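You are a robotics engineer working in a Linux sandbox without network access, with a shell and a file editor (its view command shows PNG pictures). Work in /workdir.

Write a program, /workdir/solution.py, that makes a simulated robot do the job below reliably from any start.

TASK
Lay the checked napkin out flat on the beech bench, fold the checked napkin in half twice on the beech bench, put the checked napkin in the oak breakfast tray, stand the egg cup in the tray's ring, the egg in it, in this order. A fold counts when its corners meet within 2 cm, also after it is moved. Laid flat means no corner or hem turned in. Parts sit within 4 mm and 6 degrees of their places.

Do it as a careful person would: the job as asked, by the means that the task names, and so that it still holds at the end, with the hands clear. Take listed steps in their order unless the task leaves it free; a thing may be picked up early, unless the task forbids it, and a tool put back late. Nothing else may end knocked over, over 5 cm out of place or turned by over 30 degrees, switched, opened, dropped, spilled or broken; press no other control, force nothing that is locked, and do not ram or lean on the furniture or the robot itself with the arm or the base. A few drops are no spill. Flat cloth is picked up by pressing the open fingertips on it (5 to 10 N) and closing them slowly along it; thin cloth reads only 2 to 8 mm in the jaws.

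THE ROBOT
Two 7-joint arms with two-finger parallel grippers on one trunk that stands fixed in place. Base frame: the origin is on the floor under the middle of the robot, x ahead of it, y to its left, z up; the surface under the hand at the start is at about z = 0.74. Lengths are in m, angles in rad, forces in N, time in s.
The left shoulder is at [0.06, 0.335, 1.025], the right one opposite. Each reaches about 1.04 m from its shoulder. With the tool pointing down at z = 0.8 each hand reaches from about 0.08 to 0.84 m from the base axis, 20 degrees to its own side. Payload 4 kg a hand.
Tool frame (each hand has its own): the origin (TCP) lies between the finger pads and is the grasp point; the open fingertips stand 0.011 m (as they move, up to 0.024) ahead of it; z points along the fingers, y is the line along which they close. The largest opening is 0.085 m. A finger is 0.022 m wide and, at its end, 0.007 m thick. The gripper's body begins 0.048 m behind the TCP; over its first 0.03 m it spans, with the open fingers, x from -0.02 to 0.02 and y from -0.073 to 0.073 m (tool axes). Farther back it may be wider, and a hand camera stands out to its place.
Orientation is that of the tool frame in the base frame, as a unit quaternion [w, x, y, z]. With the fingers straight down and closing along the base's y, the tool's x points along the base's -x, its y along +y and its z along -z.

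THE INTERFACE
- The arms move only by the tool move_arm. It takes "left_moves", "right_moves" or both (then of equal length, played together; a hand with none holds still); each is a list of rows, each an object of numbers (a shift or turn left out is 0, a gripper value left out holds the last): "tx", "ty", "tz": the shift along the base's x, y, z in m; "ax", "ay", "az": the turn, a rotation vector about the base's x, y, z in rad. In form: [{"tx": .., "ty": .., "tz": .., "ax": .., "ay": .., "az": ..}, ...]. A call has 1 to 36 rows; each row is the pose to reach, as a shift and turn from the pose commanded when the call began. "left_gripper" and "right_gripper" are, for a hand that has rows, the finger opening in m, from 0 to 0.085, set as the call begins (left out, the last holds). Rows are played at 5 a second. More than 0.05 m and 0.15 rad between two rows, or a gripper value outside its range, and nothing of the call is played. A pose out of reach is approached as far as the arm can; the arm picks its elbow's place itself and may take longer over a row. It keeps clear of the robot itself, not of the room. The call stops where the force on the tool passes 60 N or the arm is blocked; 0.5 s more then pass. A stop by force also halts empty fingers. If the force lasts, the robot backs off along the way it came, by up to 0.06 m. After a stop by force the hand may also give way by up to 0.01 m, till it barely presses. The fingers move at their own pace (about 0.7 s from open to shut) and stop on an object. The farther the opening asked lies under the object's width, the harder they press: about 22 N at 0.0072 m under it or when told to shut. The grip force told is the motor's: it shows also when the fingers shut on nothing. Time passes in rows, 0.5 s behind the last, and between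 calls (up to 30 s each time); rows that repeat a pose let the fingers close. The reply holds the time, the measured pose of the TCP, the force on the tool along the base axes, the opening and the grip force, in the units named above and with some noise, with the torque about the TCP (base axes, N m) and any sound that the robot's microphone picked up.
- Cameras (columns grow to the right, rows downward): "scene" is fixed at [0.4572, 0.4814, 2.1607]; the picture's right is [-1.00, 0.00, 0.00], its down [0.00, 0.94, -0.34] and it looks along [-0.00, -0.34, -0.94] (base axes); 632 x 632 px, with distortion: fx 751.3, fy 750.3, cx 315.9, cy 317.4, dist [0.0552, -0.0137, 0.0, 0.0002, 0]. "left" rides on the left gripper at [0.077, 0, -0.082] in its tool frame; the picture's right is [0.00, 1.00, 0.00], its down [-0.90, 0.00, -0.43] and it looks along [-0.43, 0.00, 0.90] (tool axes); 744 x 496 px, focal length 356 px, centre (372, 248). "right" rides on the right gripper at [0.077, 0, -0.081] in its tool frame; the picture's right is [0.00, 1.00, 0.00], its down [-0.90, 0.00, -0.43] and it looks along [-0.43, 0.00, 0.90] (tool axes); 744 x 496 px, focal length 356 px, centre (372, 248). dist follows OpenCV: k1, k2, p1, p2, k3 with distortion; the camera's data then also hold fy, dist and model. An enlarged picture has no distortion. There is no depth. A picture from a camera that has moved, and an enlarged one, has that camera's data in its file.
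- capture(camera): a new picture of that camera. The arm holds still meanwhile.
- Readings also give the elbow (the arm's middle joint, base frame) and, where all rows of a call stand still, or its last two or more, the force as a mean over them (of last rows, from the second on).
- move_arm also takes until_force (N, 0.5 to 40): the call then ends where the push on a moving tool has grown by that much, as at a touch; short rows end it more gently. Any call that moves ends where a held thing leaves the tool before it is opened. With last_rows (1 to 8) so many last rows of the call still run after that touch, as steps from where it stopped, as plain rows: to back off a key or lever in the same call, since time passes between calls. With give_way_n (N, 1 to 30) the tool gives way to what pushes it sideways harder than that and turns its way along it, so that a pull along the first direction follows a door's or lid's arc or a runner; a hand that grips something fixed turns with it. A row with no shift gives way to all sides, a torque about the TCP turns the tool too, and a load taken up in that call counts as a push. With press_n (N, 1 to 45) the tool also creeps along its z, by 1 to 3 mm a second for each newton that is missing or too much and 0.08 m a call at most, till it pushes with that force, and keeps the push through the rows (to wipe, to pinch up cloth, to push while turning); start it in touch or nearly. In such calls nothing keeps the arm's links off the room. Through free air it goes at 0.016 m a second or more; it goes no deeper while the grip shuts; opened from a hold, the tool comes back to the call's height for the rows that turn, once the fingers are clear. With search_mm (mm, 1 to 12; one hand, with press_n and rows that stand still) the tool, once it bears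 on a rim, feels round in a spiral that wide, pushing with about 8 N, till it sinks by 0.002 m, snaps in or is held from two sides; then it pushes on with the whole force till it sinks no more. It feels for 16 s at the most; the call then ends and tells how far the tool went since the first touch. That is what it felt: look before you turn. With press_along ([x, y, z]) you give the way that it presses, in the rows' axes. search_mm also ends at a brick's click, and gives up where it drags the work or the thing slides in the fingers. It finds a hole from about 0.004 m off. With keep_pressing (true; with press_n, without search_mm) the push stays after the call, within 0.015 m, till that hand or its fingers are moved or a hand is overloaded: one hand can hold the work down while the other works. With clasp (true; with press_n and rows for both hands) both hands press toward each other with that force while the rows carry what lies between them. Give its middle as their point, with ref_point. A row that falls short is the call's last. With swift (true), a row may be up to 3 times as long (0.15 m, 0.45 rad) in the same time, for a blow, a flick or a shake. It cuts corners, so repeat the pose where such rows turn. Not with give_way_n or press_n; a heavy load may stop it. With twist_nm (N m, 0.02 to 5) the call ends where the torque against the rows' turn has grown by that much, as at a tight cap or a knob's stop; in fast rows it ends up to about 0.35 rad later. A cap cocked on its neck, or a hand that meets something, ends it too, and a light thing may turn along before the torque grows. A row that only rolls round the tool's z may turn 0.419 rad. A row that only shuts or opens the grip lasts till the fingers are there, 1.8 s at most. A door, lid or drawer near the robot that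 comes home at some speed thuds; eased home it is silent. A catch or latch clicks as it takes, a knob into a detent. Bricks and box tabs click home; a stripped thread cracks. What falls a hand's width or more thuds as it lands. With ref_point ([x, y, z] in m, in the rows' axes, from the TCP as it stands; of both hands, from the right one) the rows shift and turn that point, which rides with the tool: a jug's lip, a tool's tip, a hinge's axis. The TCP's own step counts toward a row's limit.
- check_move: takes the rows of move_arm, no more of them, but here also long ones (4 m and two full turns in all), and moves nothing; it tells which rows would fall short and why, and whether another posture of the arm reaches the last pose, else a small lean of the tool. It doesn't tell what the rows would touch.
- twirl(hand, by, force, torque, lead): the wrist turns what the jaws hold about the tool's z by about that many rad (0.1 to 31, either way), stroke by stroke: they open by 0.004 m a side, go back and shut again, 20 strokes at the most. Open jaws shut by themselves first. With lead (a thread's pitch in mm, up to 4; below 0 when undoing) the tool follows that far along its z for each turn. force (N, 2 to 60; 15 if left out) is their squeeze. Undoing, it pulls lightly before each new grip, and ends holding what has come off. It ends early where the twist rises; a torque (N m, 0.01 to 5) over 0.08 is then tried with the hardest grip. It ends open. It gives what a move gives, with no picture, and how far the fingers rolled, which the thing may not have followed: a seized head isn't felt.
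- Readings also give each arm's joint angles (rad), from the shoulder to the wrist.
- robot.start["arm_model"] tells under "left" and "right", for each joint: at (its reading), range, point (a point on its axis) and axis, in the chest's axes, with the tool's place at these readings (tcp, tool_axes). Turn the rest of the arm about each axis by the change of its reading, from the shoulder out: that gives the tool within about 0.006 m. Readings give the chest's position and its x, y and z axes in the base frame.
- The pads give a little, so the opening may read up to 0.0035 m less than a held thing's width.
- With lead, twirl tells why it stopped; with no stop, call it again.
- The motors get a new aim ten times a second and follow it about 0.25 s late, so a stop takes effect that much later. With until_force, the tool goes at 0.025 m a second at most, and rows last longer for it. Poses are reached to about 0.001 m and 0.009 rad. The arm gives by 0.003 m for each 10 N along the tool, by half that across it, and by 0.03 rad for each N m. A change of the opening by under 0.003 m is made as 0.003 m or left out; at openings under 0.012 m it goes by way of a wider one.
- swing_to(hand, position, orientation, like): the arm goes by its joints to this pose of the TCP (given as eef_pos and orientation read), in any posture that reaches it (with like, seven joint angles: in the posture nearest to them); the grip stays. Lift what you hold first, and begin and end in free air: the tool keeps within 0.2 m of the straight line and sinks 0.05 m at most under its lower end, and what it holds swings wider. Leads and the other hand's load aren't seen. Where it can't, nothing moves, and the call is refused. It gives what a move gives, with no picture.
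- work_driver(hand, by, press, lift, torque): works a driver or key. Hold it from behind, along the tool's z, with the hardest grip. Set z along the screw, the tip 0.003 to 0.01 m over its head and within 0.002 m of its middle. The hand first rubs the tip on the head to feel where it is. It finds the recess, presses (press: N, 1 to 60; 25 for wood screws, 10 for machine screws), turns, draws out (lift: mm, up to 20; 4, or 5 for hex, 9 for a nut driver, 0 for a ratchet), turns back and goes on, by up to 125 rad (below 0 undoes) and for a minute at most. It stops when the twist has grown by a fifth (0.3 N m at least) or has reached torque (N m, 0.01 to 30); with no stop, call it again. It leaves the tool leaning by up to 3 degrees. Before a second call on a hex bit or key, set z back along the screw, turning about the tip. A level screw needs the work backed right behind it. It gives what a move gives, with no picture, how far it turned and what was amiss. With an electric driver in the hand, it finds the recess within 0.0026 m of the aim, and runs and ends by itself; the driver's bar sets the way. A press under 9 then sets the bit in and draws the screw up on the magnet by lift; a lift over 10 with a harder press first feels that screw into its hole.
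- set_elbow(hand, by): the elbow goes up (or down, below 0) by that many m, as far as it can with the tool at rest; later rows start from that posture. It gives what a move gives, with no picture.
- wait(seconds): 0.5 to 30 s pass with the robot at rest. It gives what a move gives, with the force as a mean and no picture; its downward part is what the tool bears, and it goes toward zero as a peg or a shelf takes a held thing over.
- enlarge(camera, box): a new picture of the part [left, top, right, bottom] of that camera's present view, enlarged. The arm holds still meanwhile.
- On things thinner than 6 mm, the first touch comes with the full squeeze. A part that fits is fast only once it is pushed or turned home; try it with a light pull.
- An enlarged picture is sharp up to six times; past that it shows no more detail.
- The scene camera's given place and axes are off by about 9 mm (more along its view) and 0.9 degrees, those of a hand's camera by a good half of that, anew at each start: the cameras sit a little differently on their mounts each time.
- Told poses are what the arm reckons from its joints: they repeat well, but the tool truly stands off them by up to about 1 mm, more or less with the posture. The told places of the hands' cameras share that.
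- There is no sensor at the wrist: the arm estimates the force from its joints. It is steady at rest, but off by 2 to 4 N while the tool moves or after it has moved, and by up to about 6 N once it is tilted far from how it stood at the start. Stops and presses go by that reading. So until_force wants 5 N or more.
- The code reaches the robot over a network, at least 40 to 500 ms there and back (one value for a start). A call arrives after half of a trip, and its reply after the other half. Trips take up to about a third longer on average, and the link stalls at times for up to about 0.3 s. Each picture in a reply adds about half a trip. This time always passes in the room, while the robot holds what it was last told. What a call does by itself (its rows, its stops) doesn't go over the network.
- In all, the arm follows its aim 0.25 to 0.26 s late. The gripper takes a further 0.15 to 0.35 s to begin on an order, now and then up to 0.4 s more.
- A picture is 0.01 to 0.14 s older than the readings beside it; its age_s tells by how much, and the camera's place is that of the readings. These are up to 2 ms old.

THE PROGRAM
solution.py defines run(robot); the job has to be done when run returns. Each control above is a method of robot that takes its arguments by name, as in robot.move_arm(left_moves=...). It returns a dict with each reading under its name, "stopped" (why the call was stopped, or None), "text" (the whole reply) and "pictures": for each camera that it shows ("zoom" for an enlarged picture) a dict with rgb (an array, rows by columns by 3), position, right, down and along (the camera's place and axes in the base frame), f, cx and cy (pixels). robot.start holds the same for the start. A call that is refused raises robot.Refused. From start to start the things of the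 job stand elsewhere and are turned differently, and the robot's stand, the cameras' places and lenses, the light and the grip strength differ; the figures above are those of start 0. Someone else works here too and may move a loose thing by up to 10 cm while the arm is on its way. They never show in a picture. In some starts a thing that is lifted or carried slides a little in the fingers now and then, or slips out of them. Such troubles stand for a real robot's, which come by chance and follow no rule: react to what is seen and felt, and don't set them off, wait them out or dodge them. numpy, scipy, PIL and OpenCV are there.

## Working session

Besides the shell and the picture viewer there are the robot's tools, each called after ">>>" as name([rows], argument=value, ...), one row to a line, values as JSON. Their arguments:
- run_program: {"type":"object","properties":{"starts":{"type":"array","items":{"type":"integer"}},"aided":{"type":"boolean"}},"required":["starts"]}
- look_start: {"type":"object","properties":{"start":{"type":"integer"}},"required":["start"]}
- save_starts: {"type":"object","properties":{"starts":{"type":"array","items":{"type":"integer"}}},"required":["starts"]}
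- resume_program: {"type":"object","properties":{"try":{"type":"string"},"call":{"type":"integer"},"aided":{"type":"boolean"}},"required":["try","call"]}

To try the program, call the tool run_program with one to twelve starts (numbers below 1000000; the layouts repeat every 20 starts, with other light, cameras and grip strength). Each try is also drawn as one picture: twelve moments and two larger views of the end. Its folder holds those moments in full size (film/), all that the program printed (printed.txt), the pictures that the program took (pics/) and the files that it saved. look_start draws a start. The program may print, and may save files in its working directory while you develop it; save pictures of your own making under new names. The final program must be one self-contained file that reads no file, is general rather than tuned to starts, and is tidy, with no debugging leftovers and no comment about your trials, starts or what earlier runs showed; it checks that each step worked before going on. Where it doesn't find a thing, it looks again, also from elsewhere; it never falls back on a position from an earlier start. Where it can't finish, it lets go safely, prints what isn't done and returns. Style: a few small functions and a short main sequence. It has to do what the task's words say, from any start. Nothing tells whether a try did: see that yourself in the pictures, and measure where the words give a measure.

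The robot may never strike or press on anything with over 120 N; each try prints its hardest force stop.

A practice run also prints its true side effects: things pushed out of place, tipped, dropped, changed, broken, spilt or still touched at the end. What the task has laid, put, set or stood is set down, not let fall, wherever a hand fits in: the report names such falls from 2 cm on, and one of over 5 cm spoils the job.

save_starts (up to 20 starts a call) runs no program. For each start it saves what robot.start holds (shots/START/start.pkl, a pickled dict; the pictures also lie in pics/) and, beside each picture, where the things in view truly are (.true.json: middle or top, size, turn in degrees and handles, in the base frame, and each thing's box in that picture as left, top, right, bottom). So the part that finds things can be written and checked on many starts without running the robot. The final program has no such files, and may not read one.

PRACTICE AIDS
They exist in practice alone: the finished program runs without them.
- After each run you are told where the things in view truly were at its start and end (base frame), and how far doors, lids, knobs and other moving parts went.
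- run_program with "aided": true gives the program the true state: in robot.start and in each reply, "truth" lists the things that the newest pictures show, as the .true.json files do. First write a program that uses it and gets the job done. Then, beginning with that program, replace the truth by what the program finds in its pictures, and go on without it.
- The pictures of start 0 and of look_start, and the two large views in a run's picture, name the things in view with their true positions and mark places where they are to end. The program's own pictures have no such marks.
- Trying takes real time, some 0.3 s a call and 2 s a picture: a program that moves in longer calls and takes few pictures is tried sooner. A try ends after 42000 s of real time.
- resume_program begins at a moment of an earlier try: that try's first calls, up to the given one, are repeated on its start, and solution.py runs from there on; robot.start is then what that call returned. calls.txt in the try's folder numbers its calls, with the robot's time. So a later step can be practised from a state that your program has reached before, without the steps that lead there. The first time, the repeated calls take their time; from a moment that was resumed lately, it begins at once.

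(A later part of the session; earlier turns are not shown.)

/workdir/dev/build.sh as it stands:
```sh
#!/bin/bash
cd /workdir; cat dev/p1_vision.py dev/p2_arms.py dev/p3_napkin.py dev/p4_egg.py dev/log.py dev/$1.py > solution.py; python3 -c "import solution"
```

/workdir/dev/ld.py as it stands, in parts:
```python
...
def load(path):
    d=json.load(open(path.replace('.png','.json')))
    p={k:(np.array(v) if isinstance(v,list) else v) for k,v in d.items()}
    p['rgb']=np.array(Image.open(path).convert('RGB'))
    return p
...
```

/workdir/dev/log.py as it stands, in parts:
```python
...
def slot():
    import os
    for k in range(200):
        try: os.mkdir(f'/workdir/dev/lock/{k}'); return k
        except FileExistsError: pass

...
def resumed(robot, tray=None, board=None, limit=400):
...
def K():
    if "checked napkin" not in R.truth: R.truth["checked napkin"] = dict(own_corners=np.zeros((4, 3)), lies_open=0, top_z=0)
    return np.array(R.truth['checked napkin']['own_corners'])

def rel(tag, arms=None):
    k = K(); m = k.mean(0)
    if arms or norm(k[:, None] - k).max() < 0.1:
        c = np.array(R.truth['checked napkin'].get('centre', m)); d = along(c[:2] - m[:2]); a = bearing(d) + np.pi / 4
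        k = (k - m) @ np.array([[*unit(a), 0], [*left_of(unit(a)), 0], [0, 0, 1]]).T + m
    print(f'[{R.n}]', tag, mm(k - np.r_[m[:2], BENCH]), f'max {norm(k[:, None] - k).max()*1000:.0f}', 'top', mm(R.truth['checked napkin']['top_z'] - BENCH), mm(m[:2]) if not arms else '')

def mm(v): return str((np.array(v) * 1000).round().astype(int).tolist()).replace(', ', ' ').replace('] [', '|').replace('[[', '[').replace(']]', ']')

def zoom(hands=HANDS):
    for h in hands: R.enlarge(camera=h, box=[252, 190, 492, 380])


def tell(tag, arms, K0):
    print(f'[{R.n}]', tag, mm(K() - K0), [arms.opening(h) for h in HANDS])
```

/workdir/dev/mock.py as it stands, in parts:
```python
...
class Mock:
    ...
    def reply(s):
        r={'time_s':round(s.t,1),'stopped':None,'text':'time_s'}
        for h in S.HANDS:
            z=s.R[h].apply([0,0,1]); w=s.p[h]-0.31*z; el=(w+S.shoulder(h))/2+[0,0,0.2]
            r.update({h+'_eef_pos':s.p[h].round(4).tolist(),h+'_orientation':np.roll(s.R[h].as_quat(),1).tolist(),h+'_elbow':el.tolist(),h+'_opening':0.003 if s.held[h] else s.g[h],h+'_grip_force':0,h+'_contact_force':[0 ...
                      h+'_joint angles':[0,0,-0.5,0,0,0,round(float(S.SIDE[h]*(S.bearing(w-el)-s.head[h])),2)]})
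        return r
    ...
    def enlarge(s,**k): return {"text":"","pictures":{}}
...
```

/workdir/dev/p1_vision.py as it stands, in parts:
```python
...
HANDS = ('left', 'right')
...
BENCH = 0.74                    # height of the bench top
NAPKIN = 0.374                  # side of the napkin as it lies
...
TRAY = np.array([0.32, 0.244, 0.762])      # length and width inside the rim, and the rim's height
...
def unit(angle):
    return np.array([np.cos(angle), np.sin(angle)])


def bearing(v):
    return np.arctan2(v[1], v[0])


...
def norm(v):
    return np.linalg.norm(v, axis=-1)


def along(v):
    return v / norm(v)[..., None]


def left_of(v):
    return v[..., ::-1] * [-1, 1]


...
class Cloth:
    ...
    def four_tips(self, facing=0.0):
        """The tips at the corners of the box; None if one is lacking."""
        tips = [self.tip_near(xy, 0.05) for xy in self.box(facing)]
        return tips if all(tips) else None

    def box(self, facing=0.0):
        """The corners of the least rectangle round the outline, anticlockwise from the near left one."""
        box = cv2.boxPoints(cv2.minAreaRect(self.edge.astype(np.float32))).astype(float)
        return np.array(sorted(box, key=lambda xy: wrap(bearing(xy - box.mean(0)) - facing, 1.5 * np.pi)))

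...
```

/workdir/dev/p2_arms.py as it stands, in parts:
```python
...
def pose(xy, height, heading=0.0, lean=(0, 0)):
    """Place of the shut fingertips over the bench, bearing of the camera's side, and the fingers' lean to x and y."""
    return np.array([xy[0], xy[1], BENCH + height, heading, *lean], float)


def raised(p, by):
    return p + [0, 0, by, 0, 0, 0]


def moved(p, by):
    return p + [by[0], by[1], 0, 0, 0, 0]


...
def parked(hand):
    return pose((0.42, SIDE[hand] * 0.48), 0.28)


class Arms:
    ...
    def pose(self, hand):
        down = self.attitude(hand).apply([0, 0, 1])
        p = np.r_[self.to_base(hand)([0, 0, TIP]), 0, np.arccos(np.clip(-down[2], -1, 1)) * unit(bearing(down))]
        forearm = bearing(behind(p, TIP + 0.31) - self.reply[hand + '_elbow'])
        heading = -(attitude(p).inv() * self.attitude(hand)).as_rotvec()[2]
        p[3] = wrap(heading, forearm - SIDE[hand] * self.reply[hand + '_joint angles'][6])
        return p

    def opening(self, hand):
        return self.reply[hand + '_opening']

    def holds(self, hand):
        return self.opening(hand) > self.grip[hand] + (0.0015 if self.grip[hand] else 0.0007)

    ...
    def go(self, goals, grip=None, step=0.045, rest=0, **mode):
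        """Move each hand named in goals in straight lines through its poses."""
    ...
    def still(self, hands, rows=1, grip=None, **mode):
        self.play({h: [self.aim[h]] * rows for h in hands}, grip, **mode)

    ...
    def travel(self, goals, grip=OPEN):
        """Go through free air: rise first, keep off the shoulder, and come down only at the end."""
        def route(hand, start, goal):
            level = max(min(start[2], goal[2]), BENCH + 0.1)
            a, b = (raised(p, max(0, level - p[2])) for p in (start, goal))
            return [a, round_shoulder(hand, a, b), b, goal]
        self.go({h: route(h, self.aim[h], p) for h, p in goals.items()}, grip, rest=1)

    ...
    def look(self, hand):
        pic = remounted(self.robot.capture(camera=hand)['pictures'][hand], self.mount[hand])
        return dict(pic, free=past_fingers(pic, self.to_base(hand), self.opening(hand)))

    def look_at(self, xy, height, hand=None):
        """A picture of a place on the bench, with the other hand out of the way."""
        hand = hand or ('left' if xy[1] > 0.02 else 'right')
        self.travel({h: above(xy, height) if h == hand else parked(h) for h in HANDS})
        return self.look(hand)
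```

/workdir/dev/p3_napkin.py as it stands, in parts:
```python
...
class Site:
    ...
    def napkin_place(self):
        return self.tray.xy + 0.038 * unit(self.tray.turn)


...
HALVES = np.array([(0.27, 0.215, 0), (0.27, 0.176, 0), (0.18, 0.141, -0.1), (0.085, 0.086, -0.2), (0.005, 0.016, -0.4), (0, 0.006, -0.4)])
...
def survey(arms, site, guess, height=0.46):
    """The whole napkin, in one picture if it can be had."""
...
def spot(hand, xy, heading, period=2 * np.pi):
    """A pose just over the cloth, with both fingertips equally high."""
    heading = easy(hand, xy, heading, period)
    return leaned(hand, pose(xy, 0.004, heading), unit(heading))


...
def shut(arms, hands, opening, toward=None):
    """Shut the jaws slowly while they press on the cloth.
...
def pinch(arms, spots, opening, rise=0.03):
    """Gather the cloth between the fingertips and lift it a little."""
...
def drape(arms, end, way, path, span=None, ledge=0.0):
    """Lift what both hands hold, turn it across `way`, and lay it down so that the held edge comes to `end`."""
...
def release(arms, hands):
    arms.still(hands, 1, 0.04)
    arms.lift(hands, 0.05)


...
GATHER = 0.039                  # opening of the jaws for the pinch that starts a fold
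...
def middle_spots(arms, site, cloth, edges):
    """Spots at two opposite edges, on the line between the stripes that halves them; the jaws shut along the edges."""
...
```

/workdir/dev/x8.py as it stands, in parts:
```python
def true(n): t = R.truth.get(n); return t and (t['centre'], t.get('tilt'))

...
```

View /workdir/start0/pics/000_scene.png

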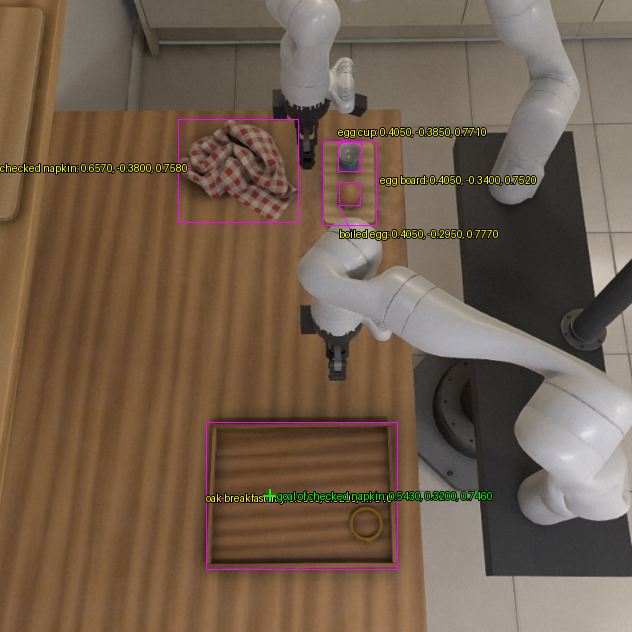

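```bash
cd /workdir; cat runs/129_start100/printed.txt; tail -32 runs/129_start100/log.txt | cut -c1-260; cat dev/zz.py; cat dev/m.py; ls runs/129_start100/pics | tail -12
```

```text
[5] t=227 seen 0.99 m0.83 [369 378 375 372] h0.78 | 1.0 [377 370 375 374] 0.745 [21] fold 1 [1 -182 7|-1 182 17|-1 181 16|1 -182 3] max 364 top 26 [448 38]
[539 201] [449 -144 747|447 220 757|447 219 756|449 -144 743]
clamp 19 0.0 25.5
[38] down [-133 -122 6|133 122 22|134 122 19|-133 -122 3] max 362 top 26 
[42] fold 2 [1 -181 6|-1 180 22|-1 181 19|1 -181 3] max 362 top 26 [448 37]
[27] go t=268.9 real=106 {'left_moves': 3, 'left_gripper': 0.0}  l [0.5397, 0.2162, 0.788] F[-0.8, 0.3, -1.8] o0.0 g25.5 q7 0.59 | r [0.4196, -0.4793, 1.0453] F[0.2, 0.7, 1.6] o0.0852 g0.0 q7 0.204
      NAPKIN [[449, -144, 746], [452, 217, 762], [448, 218, 759], [449, -144, 743]] 0.49 0.773
[28] look t=268.9 real=107 {'camera': 'left'}  
      NAPKIN [[449, -144, 746], [452, 217, 762], [448, 218, 759], [449, -144, 743]] 0.49 0.773
[29] travel>go t=272.2 real=119 {'right_moves': 13, 'right_gripper': 0.085}  l [0.5396, 0.2163, 0.788] F[0.0, -0.6, -0.8] o0.0 g26.3 q7 0.59 | r [0.3511, -0.1206, 0.9601] F[1.2, -0.6, 3.5] o0.0852 g0.0 q7 1.34
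      NAPKIN [[449, -144, 746], [452, 217, 762], [448, 218, 759], [449, -144, 743]] 0.49 0.773
[30] go t=273.5 real=123 {'left_moves': 4}  l [0.5397, 0.1841, 0.8255] F[-0.1, 0.3, 0.0] o0.0 g26.1 q7 0.255 | r [0.3514, -0.1203, 0.9602] F[1.9, -0.4, 3.6] o0.0852 g0.0 q7 1.339
      NAPKIN [[449, -144, 746], [448, 217, 762], [448, 218, 759], [449, -144, 743]] 0.5 0.766
[31] go t=275.1 real=124 {'left_moves': 5}  l [0.54, 0.117, 0.8677] F[0.1, 0.3, -0.2] o0.0 g25.9 q7 -0.204 | r [0.3515, -0.1204, 0.9603] F[1.5, 0.2, 3.7] o0.0852 g0.0 q7 1.339
      NAPKIN [[449, -144, 746], [448, 217, 762], [448, 218, 759], [449, -144, 743]] 0.5 0.766
[32] go t=276.6 real=125 {'left_moves': 5}  l [0.5402, 0.0353, 0.8992] F[0.0, 0.0, -0.7] o0.0 g26.3 q7 -0.541 | r [0.3514, -0.1203, 0.9603] F[1.7, 0.3, 3.8] o0.0852 g0.1 q7 1.339
      NAPKIN [[449, -144, 746], [448, 217, 762], [448, 218, 759], [449, -144, 743]] 0.5 0.766
[33] go t=278.2 real=127 {'left_moves': 5}  l [0.541, -0.0423, 0.8526] F[0.0, -0.4, 1.3] o0.0 g25.3 q7 -0.752 | r [0.3514, -0.1203, 0.9603] F[0.9, -0.4, 3.4] o0.0852 g0.0 q7 1.339
      NAPKIN [[449, -144, 746], [448, 217, 762], [448, 218, 759], [449, -144, 743]] 0.5 0.766
[34] look t=278.2 real=127 {'camera': 'right'}  
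      NAPKIN [[449, -144, 746], [448, 217, 762], [448, 218, 759], [449, -144, 743]] 0.5 0.766
[35] go t=280.0 real=129 {'left_moves': 5}  l [0.5413, -0.1034, 0.7995] F[0.8, -0.7, -0.1] o0.0 g25.8 q7 -0.82 | r [0.3514, -0.1202, 0.9603] F[0.5, -0.7, 3.3] o0.0852 g0.0 q7 1.339
      NAPKIN [[449, -144, 746], [448, 217, 762], [448, 218, 759], [449, -144, 743]] 0.5 0.766
[36] look t=280.0 real=130 {'camera': 'right'}  
      NAPKIN [[449, -144, 746], [448, 217, 762], [448, 218, 759], [449, -144, 743]] 0.5 0.766
[37] go t=281.2 real=131 {'left_moves': 3}  l [0.5417, -0.1352, 0.7758] F[-0.2, -1.4, 0.4] o0.0 g26.0 q7 -0.848 | r [0.3515, -0.1202, 0.9603] F[0.6, -0.6, 3.3] o0.0852 g0.0 q7 1.337
      NAPKIN [[449, -144, 746], [448, 217, 762], [448, 218, 759], [449, -144, 743]] 0.5 0.766
[38] look t=281.2 real=131 {'camera': 'right'}  
      NAPKIN [[449, -144, 746], [448, 217, 762], [448, 218, 759], [449, -144, 743]] 0.5 0.766
[39] still t=283.1 real=133 {'left_moves': 2, 'left_gripper': 0.012}  l [0.5417, -0.1352, 0.776] F[0.0, -1.5, 0.5] o0.012 g0.0 q7 -0.848 | r [0.3514, -0.1201, 0.9603] F[0.6, -0.6, 3.3] o0.0852 g0.0 q7 1.337
      NAPKIN [[449, -144, 746], [448, 217, 762], [448, 218, 759], [449, -144, 743]] 0.5 0.766
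[40] go t=285.0 real=134 {'left_moves': 7}  l [0.5393, -0.1744, 0.8355] F[0.8, -0.5, -0.9] o0.012 g0.2 q7 -0.887 | r [0.3515, -0.1201, 0.9603] F[0.5, -0.7, 3.4] o0.0852 g0.2 q7 1.337
      NAPKIN [[449, -144, 746], [448, 217, 762], [448, 218, 759], [449, -144, 743]] 0.5 0.766
[41] look_at>travel>go t=289.4 real=137 {'left_moves': 19, 'right_moves': 19, 'left_gripper': 0.085, 'right_gripper': 0.085}  l [0.4201, 0.481, 1.0443] F[-0.2, -1.9, -1.4] o0.0852 g0.1 q7 0.433 | r [0.4651, -0.0594, 1.0233] F[-0.5, -0.1, 1.9] o0.0852 g0.0 q7 0
      NAPKIN [[449, -144, 746], [448, 217, 762], [448, 218, 759], [449, -144, 743]] 0.5 0.766
[42] look_at>look t=289.4 real=138 {'camera': 'right'}  
      NAPKIN [[449, -144, 746], [448, 217, 762], [448, 218, 759], [449, -144, 743]] 0.5 0.766
import glob, sys
from PIL import Image
nr, n, rot = map(int, sys.argv[1:4]); w = int(sys.argv[4]) if len(sys.argv) > 4 else 300
rows=[[Image.open(f).convert('RGB').rotate(rot,expand=True) for f in sorted(glob.glob(D+'/pics/*zoom.png'))[-n:]] for D in sorted(glob.glob('runs/*'))[-nr:]]
W=Image.new('RGB',(w*n,w*nr))
for r,ims in enumerate(rows):
    for k,i in enumerate(ims): W.paste(i.resize((w,w)).point(lambda v:min(255,int(v*1.6))),(k*w,r*w))
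W.save('/tmp/a.png')
import sys
from PIL import Image, ImageDraw
out=sys.argv[1]; cols=int(sys.argv[2]); sc=float(sys.argv[3]); fs=sys.argv[4:]
ims=[Image.open(f).convert('RGB') for f in fs]
w=max(i.width for i in ims); h=max(i.height for i in ims)
W=Image.new('RGB',(w*cols,h*((len(ims)+cols-1)//cols)))
for k,(i,f) in enumerate(zip(ims,fs)):
    ImageDraw.Draw(i).text((4,2),'/'.join(f.split('/')[-3:]).replace('/pics',''),fill=(255,255,0),font_size=int(14/sc))
    W.paste(i,((k%cols)*w,(k//cols)*h))
W.resize((int(W.width*sc),int(W.height*sc)),Image.LANCZOS).save(out)
158_left.json
158_left.png
160_left.json
160_left.png
166_right.json
166_right.png
169_right.json
169_right.png
171_right.json
171_right.png
175_right.json
175_right.png
```

```bash
cd /workdir; cat > dev/x31.py <<'EOF'

def run(robot):
    arms, site = resumed(robot); v = slot()
    ex = unit(site.tray.turn); ey = left_of(ex); rim = site.napkin_place() - TRAY[1] / 2 * ey
    if norm(K()[0] - K()[3]) > 0.1 and norm(K()[0] - K()[1]) > 0.1:
        cloth = survey(arms, site, site.middle)
        near_left, near_right, far_right, far_left = cloth.four_tips()
        pinch(arms, middle_spots(arms, site, cloth, {'left': (far_left, near_left), 'right': (near_right, far_right)}), GATHER)
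        drape(arms, rim + 0.08 * ex + ((0.016, 0.011, 0.019)[v % 3] - NAPKIN / 2) * ey, ex, HALVES, ledge=0.022)
        release(arms, HANDS)
    pic = arms.look_at(rim - 0.12 * ey, 0.3); rel('fold 1'); print(mm(rim), mm(K()))
    k = K(); k = k[np.argsort(-k[:, 1])]
    K1, K2 = k[:2].mean(0)[:2], k[2:].mean(0)[:2]
    b = along(K2 - K1); e = left_of(b)
    a, z = K1 + 0.0925 * e, K2 + 0.0925 * e
    head = bearing(e); over = (a - rim) @ ey
    p = pose(a + (over + 0.009) * b, 0.03, head, 1.0 * b)
    arms.travel({'left': raised(moved(p, -0.035 * b), 0.05)}, 0.04)
    arms.go({'left': moved(p, -0.035 * b)}, step=0.02, rest=1); zoom(['left'])
    arms.go({'left': p}, step=0.015, rest=1); zoom(['left'])
    arms.go({'left': raised(p, 0.003)}, 0.0, rest=2); zoom(['left']); print('clamp', mm(over), arms.opening('left'), arms.reply['left_grip_force'])
    if not arms.holds('left'): return
    path = [(0.05, 0.065, 0.6), (0.11, 0.105, 0.3), (0.187, 0.135, 0.1), (0.26, 0.09, -0.1), (0.32, 0.035, -0.15), (0.355, 0.01, -0.15)]
    arms.go({'left': [pose(a + u * b, h, head, lean * b) for u, h, lean in path]}, step=0.025, rest=1); zoom(['left'])
    rel('down', arms)
    arms.still(['left'], 2, 0.012)
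    arms.go({'left': [raised(moved(arms.aim['left'], s * b), up) for s, up in ((0.012, 0.008), (0.035, 0.02), (0.04, 0.06))]}, step=0.015)
    arms.look_at(a + 0.28 * b, 0.26); rel('fold 2'); zoom(['right'])
EOF
dev/build.sh x31; rm -rf dev/lock; mkdir dev/lock
```

```text
(no output)
```

>>> resume_program(try="065_start100", call=100, aided=true)

```text
start 100: the program ran to its end; ended at 282 s after 35 calls; force stops 0; side effects: none; picture: runs/130_start100/film.png
truly, at the start (base frame, m): checked napkin middle [0.657, -0.38, 0.758], its own corners [[0.707, -0.352, 0.74], [0.75, -0.432, 0.742], [0.629, -0.442, 0.74], [0.566, -0.248, 0.741]], 27% lying open; beech bench top [0.685, 0.14, 0.74], turned -90.0 degrees; oak breakfast tray top [0.543, 0.32, 0.746], turned -90.0 degrees; egg cup middle [0.405, -0.386, 0.771], turned 0.0 degrees; boiled egg middle [0.405, -0.296, 0.777], turned 0.0 degrees; egg board middle [0.405, -0.341, 0.752], turned 0.0 degrees; oak breakfast tray middle [0.505, 0.32, 0.751], turned -90.0 degrees
truly, at the end (base frame, m): checked napkin middle [0.54, -0.069, 0.743], its own corners [[0.447, -0.159, 0.744], [0.512, -0.104, 0.742], [0.451, -0.153, 0.744], [0.448, -0.16, 0.742]], 26% lying open; beech bench top [0.685, 0.14, 0.74], turned -90.0 degrees; oak breakfast tray top [0.543, 0.32, 0.746], turned -90.0 degrees; egg cup middle [0.405, -0.386, 0.771], turned 0.0 degrees; boiled egg middle [0.405, -0.296, 0.777], turned 0.0 degrees; oak breakfast tray middle [0.505, 0.32, 0.751], turned -90.0 degrees; egg board middle [0.405, -0.341, 0.752], turned 0.0 degrees
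[5] t=227 seen 0.99 m0.83 [369 377 375 373] h0.80 | 1.0 [377 370 375 374] 0.745 [21] fold 1 [1 -182 6|-1 181 27|-1 182 25|1 -182 3] max 365 top 29 [448 28]
[539 201] [448 -154 746|447 209 767|447 210 765|448 -154 743]
clamp 8 0.0019 31.9
[30] down [-15 18 5|40 -47 2|-10 13 5|-16 17 3] max 85 top 18 
[34] fold 2 [-15 17 4|40 -47 2|-9 13 4|-16 16 2] max 85 top 15 [464 -144]
```

>>> resume_program(try="065_start100", call=100, aided=true)

```text
start 100: the program ran to its end; ended at 281 s after 35 calls; force stops 0; side effects: none; picture: runs/131_start100/film.png
truly, at the start (base frame, m): checked napkin middle [0.657, -0.38, 0.758], its own corners [[0.707, -0.352, 0.74], [0.75, -0.432, 0.742], [0.629, -0.442, 0.74], [0.566, -0.248, 0.741]], 27% lying open; beech bench top [0.685, 0.14, 0.74], turned -90.0 degrees; oak breakfast tray top [0.543, 0.32, 0.746], turned -90.0 degrees; egg cup middle [0.405, -0.386, 0.771], turned 0.0 degrees; boiled egg middle [0.405, -0.296, 0.777], turned 0.0 degrees; egg board middle [0.405, -0.341, 0.752], turned 0.0 degrees; oak breakfast tray middle [0.505, 0.32, 0.751], turned -90.0 degrees
truly, at the end (base frame, m): checked napkin middle [0.543, -0.066, 0.747], its own corners [[0.449, -0.159, 0.746], [0.497, 0.001, 0.759], [0.488, -0.113, 0.744], [0.449, -0.159, 0.743]], 24% lying open; beech bench top [0.685, 0.14, 0.74], turned -90.0 degrees; oak breakfast tray top [0.543, 0.32, 0.746], turned -90.0 degrees; egg cup middle [0.405, -0.386, 0.771], turned 0.0 degrees; boiled egg middle [0.405, -0.296, 0.777], turned 0.0 degrees; oak breakfast tray middle [0.505, 0.32, 0.751], turned -90.0 degrees; egg board middle [0.405, -0.341, 0.752], turned 0.0 degrees
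[5] t=227 seen 0.99 m0.82 [369 378 374 373] h0.77 | 1.0 [377 370 375 374] 0.745 [21] fold 1 [1 -174 6|-1 174 30|-1 174 27|1 -174 3] max 350 top 36 [448 16]
[539 201] [449 -159 746|448 189 770|448 190 767|449 -158 743]
clamp -12 0.0017 32.4
[30] down [-54 7 6|108 4 21|-1 -19 9|-54 7 3] max 163 top 30 
[34] fold 2 [-22 -51 6|26 109 19|17 -5 4|-22 -51 3] max 168 top 29 [471 -108]
```

```bash
cd /workdir; python3 dev/zz.py 2 5 0 300
```

```text
(no output)
```

View /tmp/a.png

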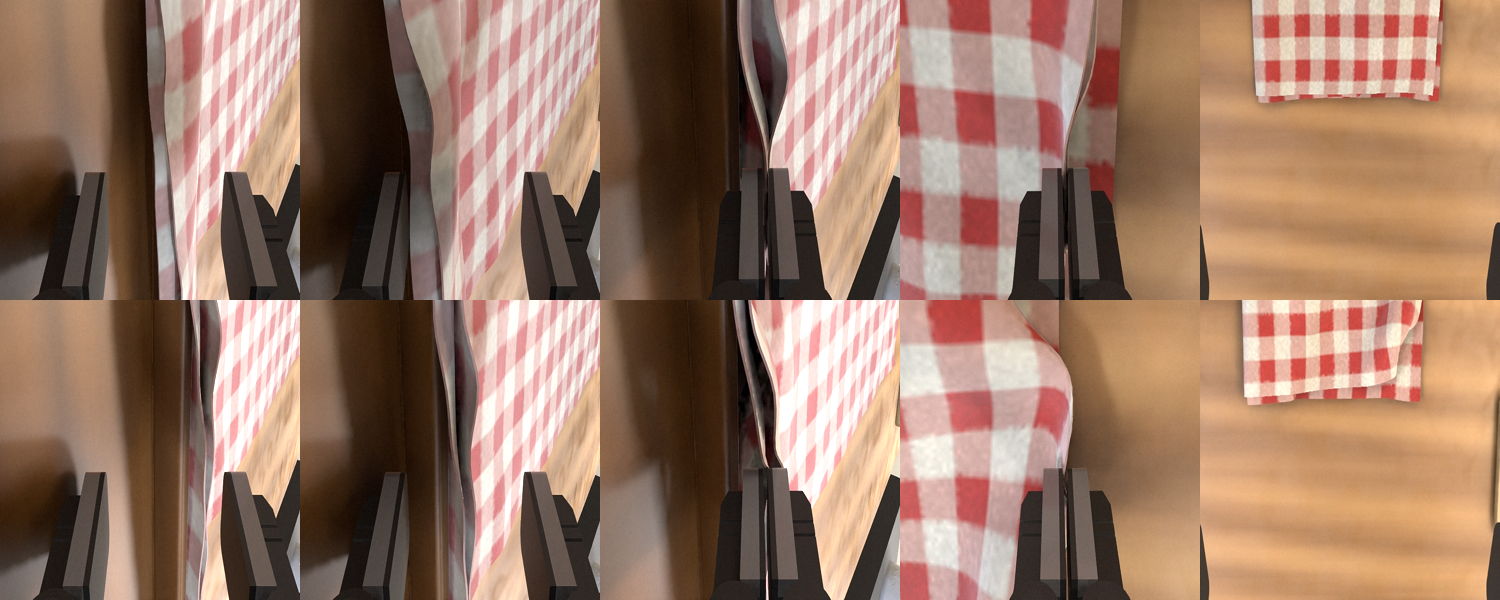

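```bash
cd /workdir; sed -n '118,132p' runs/130_start100/calls.txt | cut -c1-150; grep -A1 -E "^\[(2[2-9]|3[0-9]|4[0-2])\] look" runs/127_start100/log.txt | grep NAPKIN | cut -c1-120; cat runs/127_start100/printed.txt
```

```text
118 255.8 s move_arm
119 257.0 s move_arm
120 261.3 s move_arm
121 261.4 s capture
122 264.9 s move_arm
123 266.2 s move_arm
124 266.3 s enlarge
125 267.7 s move_arm
126 267.7 s enlarge
127 269.4 s move_arm
128 269.5 s enlarge
129 274.5 s move_arm
130 274.5 s enlarge
131 275.9 s move_arm
132 277.6 s move_arm
      NAPKIN [[677, -547, 731], [675, -177, 741], [678, -177, 742], [678, -552, 736]] 0.5 0.746
      NAPKIN [[673, -546, 732], [675, -177, 741], [678, -177, 742], [673, -549, 735]] 0.49 0.76
      NAPKIN [[643, -542, 745], [675, -177, 741], [678, -177, 742], [646, -539, 748]] 0.46 0.806
      NAPKIN [[603, -496, 799], [675, -177, 741], [678, -177, 742], [611, -495, 799]] 0.39 0.857
      NAPKIN [[618, -420, 847], [675, -177, 741], [678, -177, 742], [629, -416, 844]] 0.31 0.89
      NAPKIN [[671, -283, 817], [675, -177, 741], [678, -177, 742], [655, -244, 804]] 0.29 0.844
      NAPKIN [[670, -213, 765], [675, -177, 741], [678, -177, 742], [667, -201, 753]] 0.27 0.787
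      NAPKIN [[673, -190, 755], [676, -177, 741], [678, -177, 741], [673, -183, 744]] 0.26 0.767
      NAPKIN [[674, -189, 750], [676, -177, 741], [678, -177, 742], [675, -184, 746]] 0.26 0.754
[5] t=227 seen 0.99 m0.84 [369 378 374 373] h0.80 | 1.0 [377 370 375 374] 0.745 [21] fold 1 [0 -184 -9|-2 186 1|1 186 2|1 -189 -4] max 375 top 6 [677 -363]
-0.5249999999999999 [677 -547 731|675 -177 741|678 -177 742|678 -552 736]
clamp 23 0.0019 31.8
[39] down [8 -2 15|-5 1 1|-5 3 1|1 -2 4] max 20 top 27 
[43] fold 2 [7 -2 10|-5 0 1|-5 2 2|2 -1 6] max 15 top 14 [676 -182]
```

```bash
cd /workdir; cat > dev/x32.py <<'EOF'

def run(robot):
    arms, site = resumed(robot); v = slot(); arms.grip['left'] = 0.0
    p = arms.aim['left'].copy(); b = np.array([0, -1.0]); e = left_of(b); head = p[3]
    a = np.array([p[0], 0.209]); pull = (0.1, 0.0, 0.1)[v % 3]
    def trace(tag):
        arms.look('right'); q = arms.aim['left']
        print(tag, mm(q[:3] - (0, 0, BENCH)), q[4:].round(2), mm((K() - q[:3])[1:3]), mm(K()[0]))
    arms.travel({'right': pose(a + (0.36 - pull) * b - 0.2 * e + (0, -0.1), 0.2, 0.9, (0.45, 0.5))})
    if pull:
        arms.go({'left': [raised(p, 0.008), raised(moved(p, -pull * b), 0.008)]}, step=0.02); a = a - pull * b; trace('pulled')
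    path = [[(0.05, 0.065, 0.6, 0), (0.11, 0.105, 0.2, 0), (0.187, 0.135, -0.1, 0), (0.26, 0.09, -0.4, 0), (0.32, 0.035, -0.55, 0), (0.355, 0.013, -0.55, 0)],
            [(0.05, 0.065, 0.6, 0), (0.11, 0.105, 0.3, 0), (0.187, 0.135, 0.1, 0), (0.27, 0.11, -0.1, -0.02), (0.335, 0.06, -0.15, -0.04), (0.355, 0.012, -0.15, 0)],
            [(0.05, 0.065, 0.6, 0), (0.11, 0.115, 0.2, 0), (0.187, 0.155, -0.3, 0), (0.27, 0.135, -0.55, 0), (0.335, 0.075, -0.55, 0), (0.355, 0.013, -0.55, 0)]][v % 3]
    for u, h, lean, side in path:
        arms.go({'left': pose(a + u * b + side * e, h, head, lean * b)}, step=0.025); trace(u)
    rel('down', arms)
    arms.still(['left'], 2, 0.012)
    arms.go({'left': [raised(moved(arms.aim['left'], s * b), up) for s, up in ((0.012, 0.008), (0.035, 0.02), (0.04, 0.06))]}, step=0.015)
    arms.look_at(a + 0.28 * b, 0.26); rel('fold 2'); print(mm(K()))
EOF
dev/build.sh x32; rm -rf dev/lock; mkdir dev/lock
```

```text
(no output)
```

>>> resume_program(try="130_start100", call=128, aided=true)

```text
start 100: the program ran to its end; ended at 292 s after 22 calls; force stops 0; side effects: none; picture: runs/132_start100/film.png
truly, at the start (base frame, m): checked napkin middle [0.657, -0.38, 0.758], its own corners [[0.707, -0.352, 0.74], [0.75, -0.432, 0.742], [0.629, -0.442, 0.74], [0.566, -0.248, 0.741]], 27% lying open; beech bench top [0.685, 0.14, 0.74], turned -90.0 degrees; oak breakfast tray top [0.543, 0.32, 0.746], turned -90.0 degrees; egg cup middle [0.405, -0.386, 0.771], turned 0.0 degrees; boiled egg middle [0.405, -0.296, 0.777], turned 0.0 degrees; egg board middle [0.405, -0.341, 0.752], turned 0.0 degrees; oak breakfast tray middle [0.505, 0.32, 0.751], turned -90.0 degrees
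truly, at the end (base frame, m): checked napkin middle [0.54, 0.028, 0.743], its own corners [[0.449, -0.07, 0.746], [0.52, 0.008, 0.742], [0.468, -0.017, 0.742], [0.449, -0.07, 0.743]], 25% lying open; beech bench top [0.685, 0.14, 0.74], turned -90.0 degrees; oak breakfast tray top [0.543, 0.32, 0.746], turned -90.0 degrees; egg cup middle [0.405, -0.386, 0.771], turned 0.0 degrees; boiled egg middle [0.405, -0.296, 0.777], turned 0.0 degrees; egg board middle [0.405, -0.341, 0.752], turned 0.0 degrees; oak breakfast tray middle [0.505, 0.32, 0.751], turned -90.0 degrees
pulled [539 293 41] [ 0.01 -1.  ] [-85 8 -25|-85 8 -26] [450 -70 747]
0.05 [541 259 66] [-0.  -0.6] [-78 32 -22|-80 33 -24] [450 -70 747]
0.11 [540 199 104] [ 0.  -0.2] [-61 49 -17|-57 59 -23] [450 -70 747]
0.187 [540 121 136] [0.  0.1] [13 -29 -63|-22 -50 -38] [450 -70 747]
0.26 [539 49 90] [-0.   0.4] [-12 -23 -73|-39 -28 -56] [450 -70 747]
0.32 [541 -11 35] [0.   0.55] [-20 31 -33|-52 7 -33] [449 -70 746]
0.355 [540 -46 14] [0.08 0.49] [-20 54 -12|-72 28 -12] [449 -70 747]
[18] down [-33 22 7|47 -47 2|19 4 2|-33 22 3] max 106 top 22 
[22] fold 2 [-23 -33 6|48 45 2|-4 20 2|-23 -33 3] max 106 top 22 [472 -37]
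[449 -70 746|520 8 742|468 -17 742|449 -70 743]
```

```bash
cd /workdir; cat > dev/x33.py <<'EOF'

def run(robot):
    n = slot(); print('variant', n)
    arms, site = resumed(robot)
    cloth = survey(arms, site, np.array([site.napkin_place()[0], site.y + 0.03]), 0.3); rel('fold 2'); K0 = K()
    nl, nr, fr, fl = cloth.box(); print(mm(cloth.box()), mm(K()))
    way = left_of(along(fl - nl)); wide = 0.032
    p = spot('left', (fl + nl) / 2 - (wide / 2 - 0.006) * way, bearing(way) - np.pi / 2)
    arms.travel({'left': raised(p, 0.04), 'right': pose((0.4, 0.0), 0.22, 0.9, (0.45, 0.5)) if 0 else parked('right')}, wide)
    arms.go({'left': p})
    shut(arms, ['left'], wide); zoom(['left']); tell('shut', arms, K0)
    p = arms.aim['left']; shift = site.napkin_place() - cloth.box().mean(0) - 0.015 * way; up = (0.05, 0.075)[n % 2]
    def see(tag): R.enlarge(camera='scene', box=[170, 330, 370, 530]); arms.look('left'); rel(tag)
    arms.go({'left': [raised(moved(p, 0.012 * way), up - 0.005), raised(moved(p, 0.03 * way), up)]}, 0.0, step=0.02); see('up')
    arms.go({'left': raised(moved(p, shift - 0.17 * way), up)}, step=0.03); see('on rim')
    arms.go({'left': [raised(moved(p, shift - 0.03 * way), 0.05), raised(moved(p, shift), 0.012)]}, step=0.03); see('down')
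    arms.still(['left'], 1, 0.024)
    arms.go({'left': [raised(moved(arms.aim['left'], (0, a)), b) for a, b in ((0.012, 0.004), (0.025, 0.03), (0.025, 0.08))]}, step=0.02)
    survey(arms, site, site.napkin_place(), 0.26); rel('in tray')
EOF
dev/build.sh x33; rm -rf dev/lock; mkdir dev/lock
```

```text
(no output)
```

>>> resume_program(try="093_start100", call=150, aided=true)

```text
start 100: the program ran to its end; ended at 337 s after 25 calls; force stops 0; side effects: none; picture: runs/133_start100/film.png
truly, at the start (base frame, m): checked napkin middle [0.657, -0.38, 0.758], its own corners [[0.707, -0.352, 0.74], [0.75, -0.432, 0.742], [0.629, -0.442, 0.74], [0.566, -0.248, 0.741]], 27% lying open; beech bench top [0.685, 0.14, 0.74], turned -90.0 degrees; oak breakfast tray top [0.543, 0.32, 0.746], turned -90.0 degrees; egg cup middle [0.405, -0.386, 0.771], turned 0.0 degrees; boiled egg middle [0.405, -0.296, 0.777], turned 0.0 degrees; egg board middle [0.405, -0.341, 0.752], turned 0.0 degrees; oak breakfast tray middle [0.505, 0.32, 0.751], turned -90.0 degrees
truly, at the end (base frame, m): checked napkin middle [0.539, 0.313, 0.748], its own corners [[0.452, 0.222, 0.754], [0.454, 0.22, 0.747], [0.452, 0.222, 0.747], [0.452, 0.218, 0.75]], 25% lying open; beech bench top [0.685, 0.14, 0.74], turned -90.0 degrees; oak breakfast tray top [0.543, 0.32, 0.746], turned -90.0 degrees; egg cup middle [0.405, -0.386, 0.771], turned 0.0 degrees; boiled egg middle [0.405, -0.296, 0.777], turned 0.0 degrees; oak breakfast tray middle [0.505, 0.32, 0.751], turned -90.0 degrees; egg board middle [0.405, -0.341, 0.752], turned 0.0 degrees
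variant 0
[5] t=314 seen 0.25 [5] fold 2 [-2 0 7|7 0 1|1 0 1|-5 0 4] max 12 top 20 [441 -106]
[442 79|441 -112|630 -113|631 78] [441 -108 747|441 -99 741|441 -105 741|441 -111 744]
[12] shut [0 11 0|-1 8 0|0 9 0|0 9 0] [0.0031, 0.0319]
[15] up [0 -1 8|5 0 1|0 0 1|-6 0 4] max 11 top 63 [446 -54]
[18] on rim [-1 0 8|6 0 1|1 0 1|-6 0 4] max 11 top 66 [452 64]
[21] down [1 0 14|0 -2 7|1 0 7|-3 1 10] max 7 top 30 [452 221]
[25] t=337 seen 0.26 [25] in tray [2 0 14|-1 -1 7|2 0 7|-2 1 10] max 8 top 20 [452 220]
```

```bash
cd /workdir; ls runs/133_start100/pics | tail -24 | grep png | tr '\n' ' '; python3 dev/m.py /tmp/a.png 4 0.55 $(ls runs/133_start100/pics/*.png | tail -8)
```

```text
184_right.png 186_left.png 187_right.png 189_right.png 196_zoom.png 198_zoom.png 199_left.png 202_zoom.png 203_left.png 205_zoom.png 206_left.png 210_left.png 
```

View /tmp/a.png

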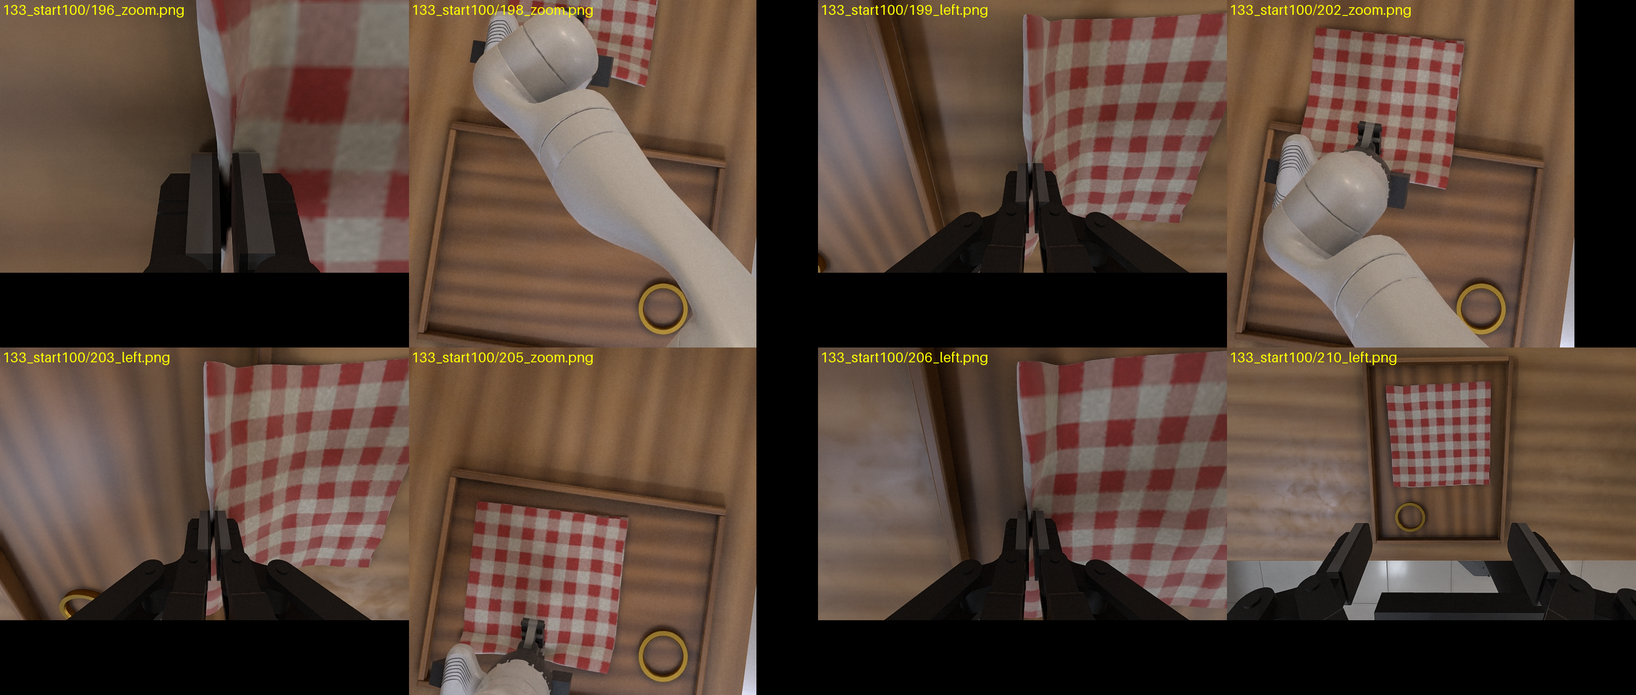

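```bash
cd /workdir; python3 - <<'EOF'
s=open('dev/x32.py').read()
a=s.index("    path = [[");b=s.index("    for u, h, lean, side")
s=s[:a]+"""    path = [[(0.03, 0.055, 0.5, 0), (0.07, 0.06, 0.1, 0), (0.12, 0.05, 0, 0), (0.2, 0.04, -0.1, 0), (0.31, 0.04, -0.15, 0), (0.355, 0.012, -0.15, 0)],
            [(0.025, 0.05, 0.2, 0), (0.06, 0.05, -0.3, 0), (0.12, 0.04, -0.5, 0), (0.2, 0.03, -0.5, 0), (0.31, 0.03, -0.3, 0), (0.355, 0.012, -0.15, 0)]][v % 2]
"""+s[b:]
s=s.replace("pull = (0.1, 0.0, 0.1)[v % 3]","pull = 0")
open('dev/x32.py','w').write(s)
EOF
dev/build.sh x32; rm -rf dev/lock; mkdir dev/lock
```

```text
(no output)
```

>>> resume_program(try="130_start100", call=128, aided=true)

```text
start 100: the program ran to its end; ended at 291 s after 20 calls; force stops 0; side effects: none; picture: runs/134_start100/film.png
truly, at the start (base frame, m): checked napkin middle [0.657, -0.38, 0.758], its own corners [[0.707, -0.352, 0.74], [0.75, -0.432, 0.742], [0.629, -0.442, 0.74], [0.566, -0.248, 0.741]], 27% lying open; beech bench top [0.685, 0.14, 0.74], turned -90.0 degrees; oak breakfast tray top [0.543, 0.32, 0.746], turned -90.0 degrees; egg cup middle [0.405, -0.386, 0.771], turned 0.0 degrees; boiled egg middle [0.405, -0.296, 0.777], turned 0.0 degrees; egg board middle [0.405, -0.341, 0.752], turned 0.0 degrees; oak breakfast tray middle [0.505, 0.32, 0.751], turned -90.0 degrees
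truly, at the end (base frame, m): checked napkin middle [0.539, -0.07, 0.742], its own corners [[0.447, -0.159, 0.742], [0.452, -0.16, 0.743], [0.45, -0.155, 0.744], [0.448, -0.16, 0.741]], 26% lying open; beech bench top [0.685, 0.14, 0.74], turned -90.0 degrees; oak breakfast tray top [0.543, 0.32, 0.746], turned -90.0 degrees; egg cup middle [0.405, -0.386, 0.771], turned 0.0 degrees; boiled egg middle [0.405, -0.296, 0.777], turned 0.0 degrees; oak breakfast tray middle [0.505, 0.32, 0.751], turned -90.0 degrees; egg board middle [0.405, -0.341, 0.752], turned 0.0 degrees
0.03 [540 180 56] [ 0.   -0.49] [-84 24 -11|-86 25 -12] [448 -154 746]
0.07 [540 139 59] [-0.01 -0.1 ] [-69 -39 -30|-92 0 1] [448 -154 746]
0.12 [540 88 50] [-0.  0.] [-67 -25 -44|-90 -9 -6] [448 -153 746]
0.2 [539 10 40] [-0.   0.1] [-74 -26 -37|-87 -15 -10] [448 -153 746]
0.31 [540 -102 41] [0.01 0.15] [-76 -22 -36|-89 -9 -8] [448 -153 746]
0.355 [540 -146 12] [0.03 0.12] [-88 -14 -6|-89 -10 -2] [448 -159 746]
[16] down [0 2 6|-1 -2 6|3 -1 10|-1 2 3] max 9 top 19 
[20] fold 2 [-1 2 2|-1 -3 3|4 -1 4|-2 1 1] max 6 top 14 [449 -158]
[447 -159 742|452 -160 743|450 -155 744|448 -160 741]
```

>>> resume_program(try="130_start100", call=128, aided=true)

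```text
start 100: the program ran to its end; ended at 292 s after 20 calls; force stops 0; side effects: none; picture: runs/135_start100/film.png
truly, at the start (base frame, m): checked napkin middle [0.657, -0.38, 0.758], its own corners [[0.707, -0.352, 0.74], [0.75, -0.432, 0.742], [0.629, -0.442, 0.74], [0.566, -0.248, 0.741]], 27% lying open; beech bench top [0.685, 0.14, 0.74], turned -90.0 degrees; oak breakfast tray top [0.543, 0.32, 0.746], turned -90.0 degrees; egg cup middle [0.405, -0.386, 0.771], turned 0.0 degrees; boiled egg middle [0.405, -0.296, 0.777], turned 0.0 degrees; egg board middle [0.405, -0.341, 0.752], turned 0.0 degrees; oak breakfast tray middle [0.505, 0.32, 0.751], turned -90.0 degrees
truly, at the end (base frame, m): checked napkin middle [0.539, -0.071, 0.742], its own corners [[0.448, -0.161, 0.742], [0.452, -0.16, 0.743], [0.451, -0.156, 0.744], [0.449, -0.162, 0.741]], 27% lying open; beech bench top [0.685, 0.14, 0.74], turned -90.0 degrees; oak breakfast tray top [0.543, 0.32, 0.746], turned -90.0 degrees; egg cup middle [0.405, -0.386, 0.771], turned 0.0 degrees; boiled egg middle [0.405, -0.296, 0.777], turned 0.0 degrees; oak breakfast tray middle [0.505, 0.32, 0.751], turned -90.0 degrees; egg board middle [0.405, -0.341, 0.752], turned 0.0 degrees
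0.025 [540 185 51] [ 0.01 -0.2 ] [-87 15 -4|-89 16 -6] [448 -154 746]
0.06 [539 148 49] [-0.   0.3] [-88 -8 -3|-90 9 5] [448 -154 746]
0.12 [540 90 41] [-0.   0.5] [-76 -21 -37|-78 -16 -35] [448 -153 746]
0.2 [540 8 29] [-0.   0.5] [-83 -15 -26|-84 -11 -25] [448 -153 746]
0.31 [540 -101 31] [0.03 0.27] [-83 -15 -27|-87 -11 -17] [448 -153 746]
0.355 [541 -146 12] [0.03 0.12] [-89 -14 -6|-89 -11 -5] [449 -161 746]
[16] down [-1 2 6|0 -1 6|3 -2 7|-2 2 3] max 7 top 20 
[20] fold 2 [-1 2 2|0 -2 3|4 -1 4|-2 1 1] max 7 top 14 [450 -160]
[448 -161 742|452 -160 743|451 -156 744|449 -162 741]
```

```bash
cd /workdir; ls shots/0 shots/0/pics; python3 -c "
import json,glob
for f in sorted(glob.glob('shots/0/**/*scene*.true.json',recursive=True)):
    for t in (lambda j: j if isinstance(j,list) else j.get('things',j))(json.load(open(f))): print(t)
"; diff <(sed -n '/^def hem_holds/,/^def smoothing_strokes/p' dev/p3_v2.py) /dev/null | cut -c3-
```

```text
shots/0:
pics
start.pkl

shots/0/pics:
000_left.json
000_left.png
000_left.true.json
000_right.json
000_right.png
000_right.true.json
000_scene.json
000_scene.png
000_scene.true.json
{'name': 'checked napkin', 'centre': [0.657, -0.38, 0.758], 'corners': [[0.513, -0.317, 0.751], [0.672, -0.482, 0.754], [0.772, -0.373, 0.753], [0.566, -0.247, 0.741]], 'top_z': 0.796, 'own_corners': [[0.707, -0.352, 0.74], [0.75, -0.432, 0.742], [0.629, -0.442, 0.74], [0.566, -0.247, 0.741]], 'lies_open': 0.27, 'box': [178, 119, 298, 222]}
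{'name': 'beech bench', 'top': [0.685, 0.14, 0.74], 'size': [1.33, 0.79], 'yaw': -90.0}
{'name': 'oak breakfast tray', 'top': [0.543, 0.32, 0.746], 'size': [0.24, 0.244], 'yaw': -90.0}
{'name': 'egg cup', 'centre': [0.405, -0.385, 0.771], 'size': [0.05, 0.05, 0.042], 'yaw': 0.0, 'tilt': 0, 'foot_top_z': [0.75, 0.792], 'box': [338, 142, 361, 171]}
{'name': 'boiled egg', 'centre': [0.405, -0.295, 0.777], 'size': [0.043, 0.042, 0.055], 'yaw': 0.0, 'tilt': 0, 'foot_top_z': [0.75, 0.805], 'box': [339, 182, 360, 205]}
{'name': 'egg board', 'centre': [0.405, -0.34, 0.752], 'size': [0.11, 0.2, 0.024], 'yaw': 0.0, 'tilt': 0, 'foot_top_z': [0.74, 0.764], 'box': [323, 141, 376, 225]}
{'name': 'oak breakfast tray', 'centre': [0.505, 0.32, 0.751], 'size': [0.26, 0.34, 0.022], 'yaw': -90.0, 'tilt': 0, 'foot_top_z': [0.74, 0.762], 'box': [206, 422, 397, 569]}
25d0
def hem_holds(site, cloth):
    """The ways in which both hands can take a hem near its ends, the jaws shutting along it."""
    for hem in cloth.hems():
        length = norm(hem.ends[1] - hem.ends[0])
        places = [(xy + 0.034 * sense * way + 0.016 * left_of(way), left_of(way))
                  for xy, way, sense in zip(hem.ends, hem.ways, (hem.sense, -hem.sense))]
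        for side in (1, -1):
            (left, inward), (right, _) = places[::side]
            line = left - right
            spots = {h: spot(h, xy, wrap(bearing(across), bearing(line) - np.pi / 2, np.pi)) for h, (xy, across) in zip(HANDS, places[::side])}
            if line[1] > -0.04 and all(can_pinch(site, h, p) for h, p in spots.items()):
                full = length > 0.335
                yield Hold(spots, np.sign(inward @ left_of(line)), side * max(0, NAPKIN - length) / 2, full,
                           hem.clean + 2 * full + 10 * min(length, 0.36) + line[1])


def hang_flat(arms, site, hold):
    """Lift the napkin by a hem and lay it down like a curtain, the same face up."""
    line = hold.spots['left'][:2] - hold.spots['right'][:2]
    pinch(arms, hold.spots, 0.04, {h: -SIDE[h] * along(line) for h in HANDS})
    end = site.middle + (hold.way * (NAPKIN / 2 - 0.015), hold.shift)
    drape(arms, end, np.array([hold.way, 0]), CURTAIN * [1, 1, hold.way < 0], norm(line) - 0.04)


def smoothing_strokes(site, cloth):
```

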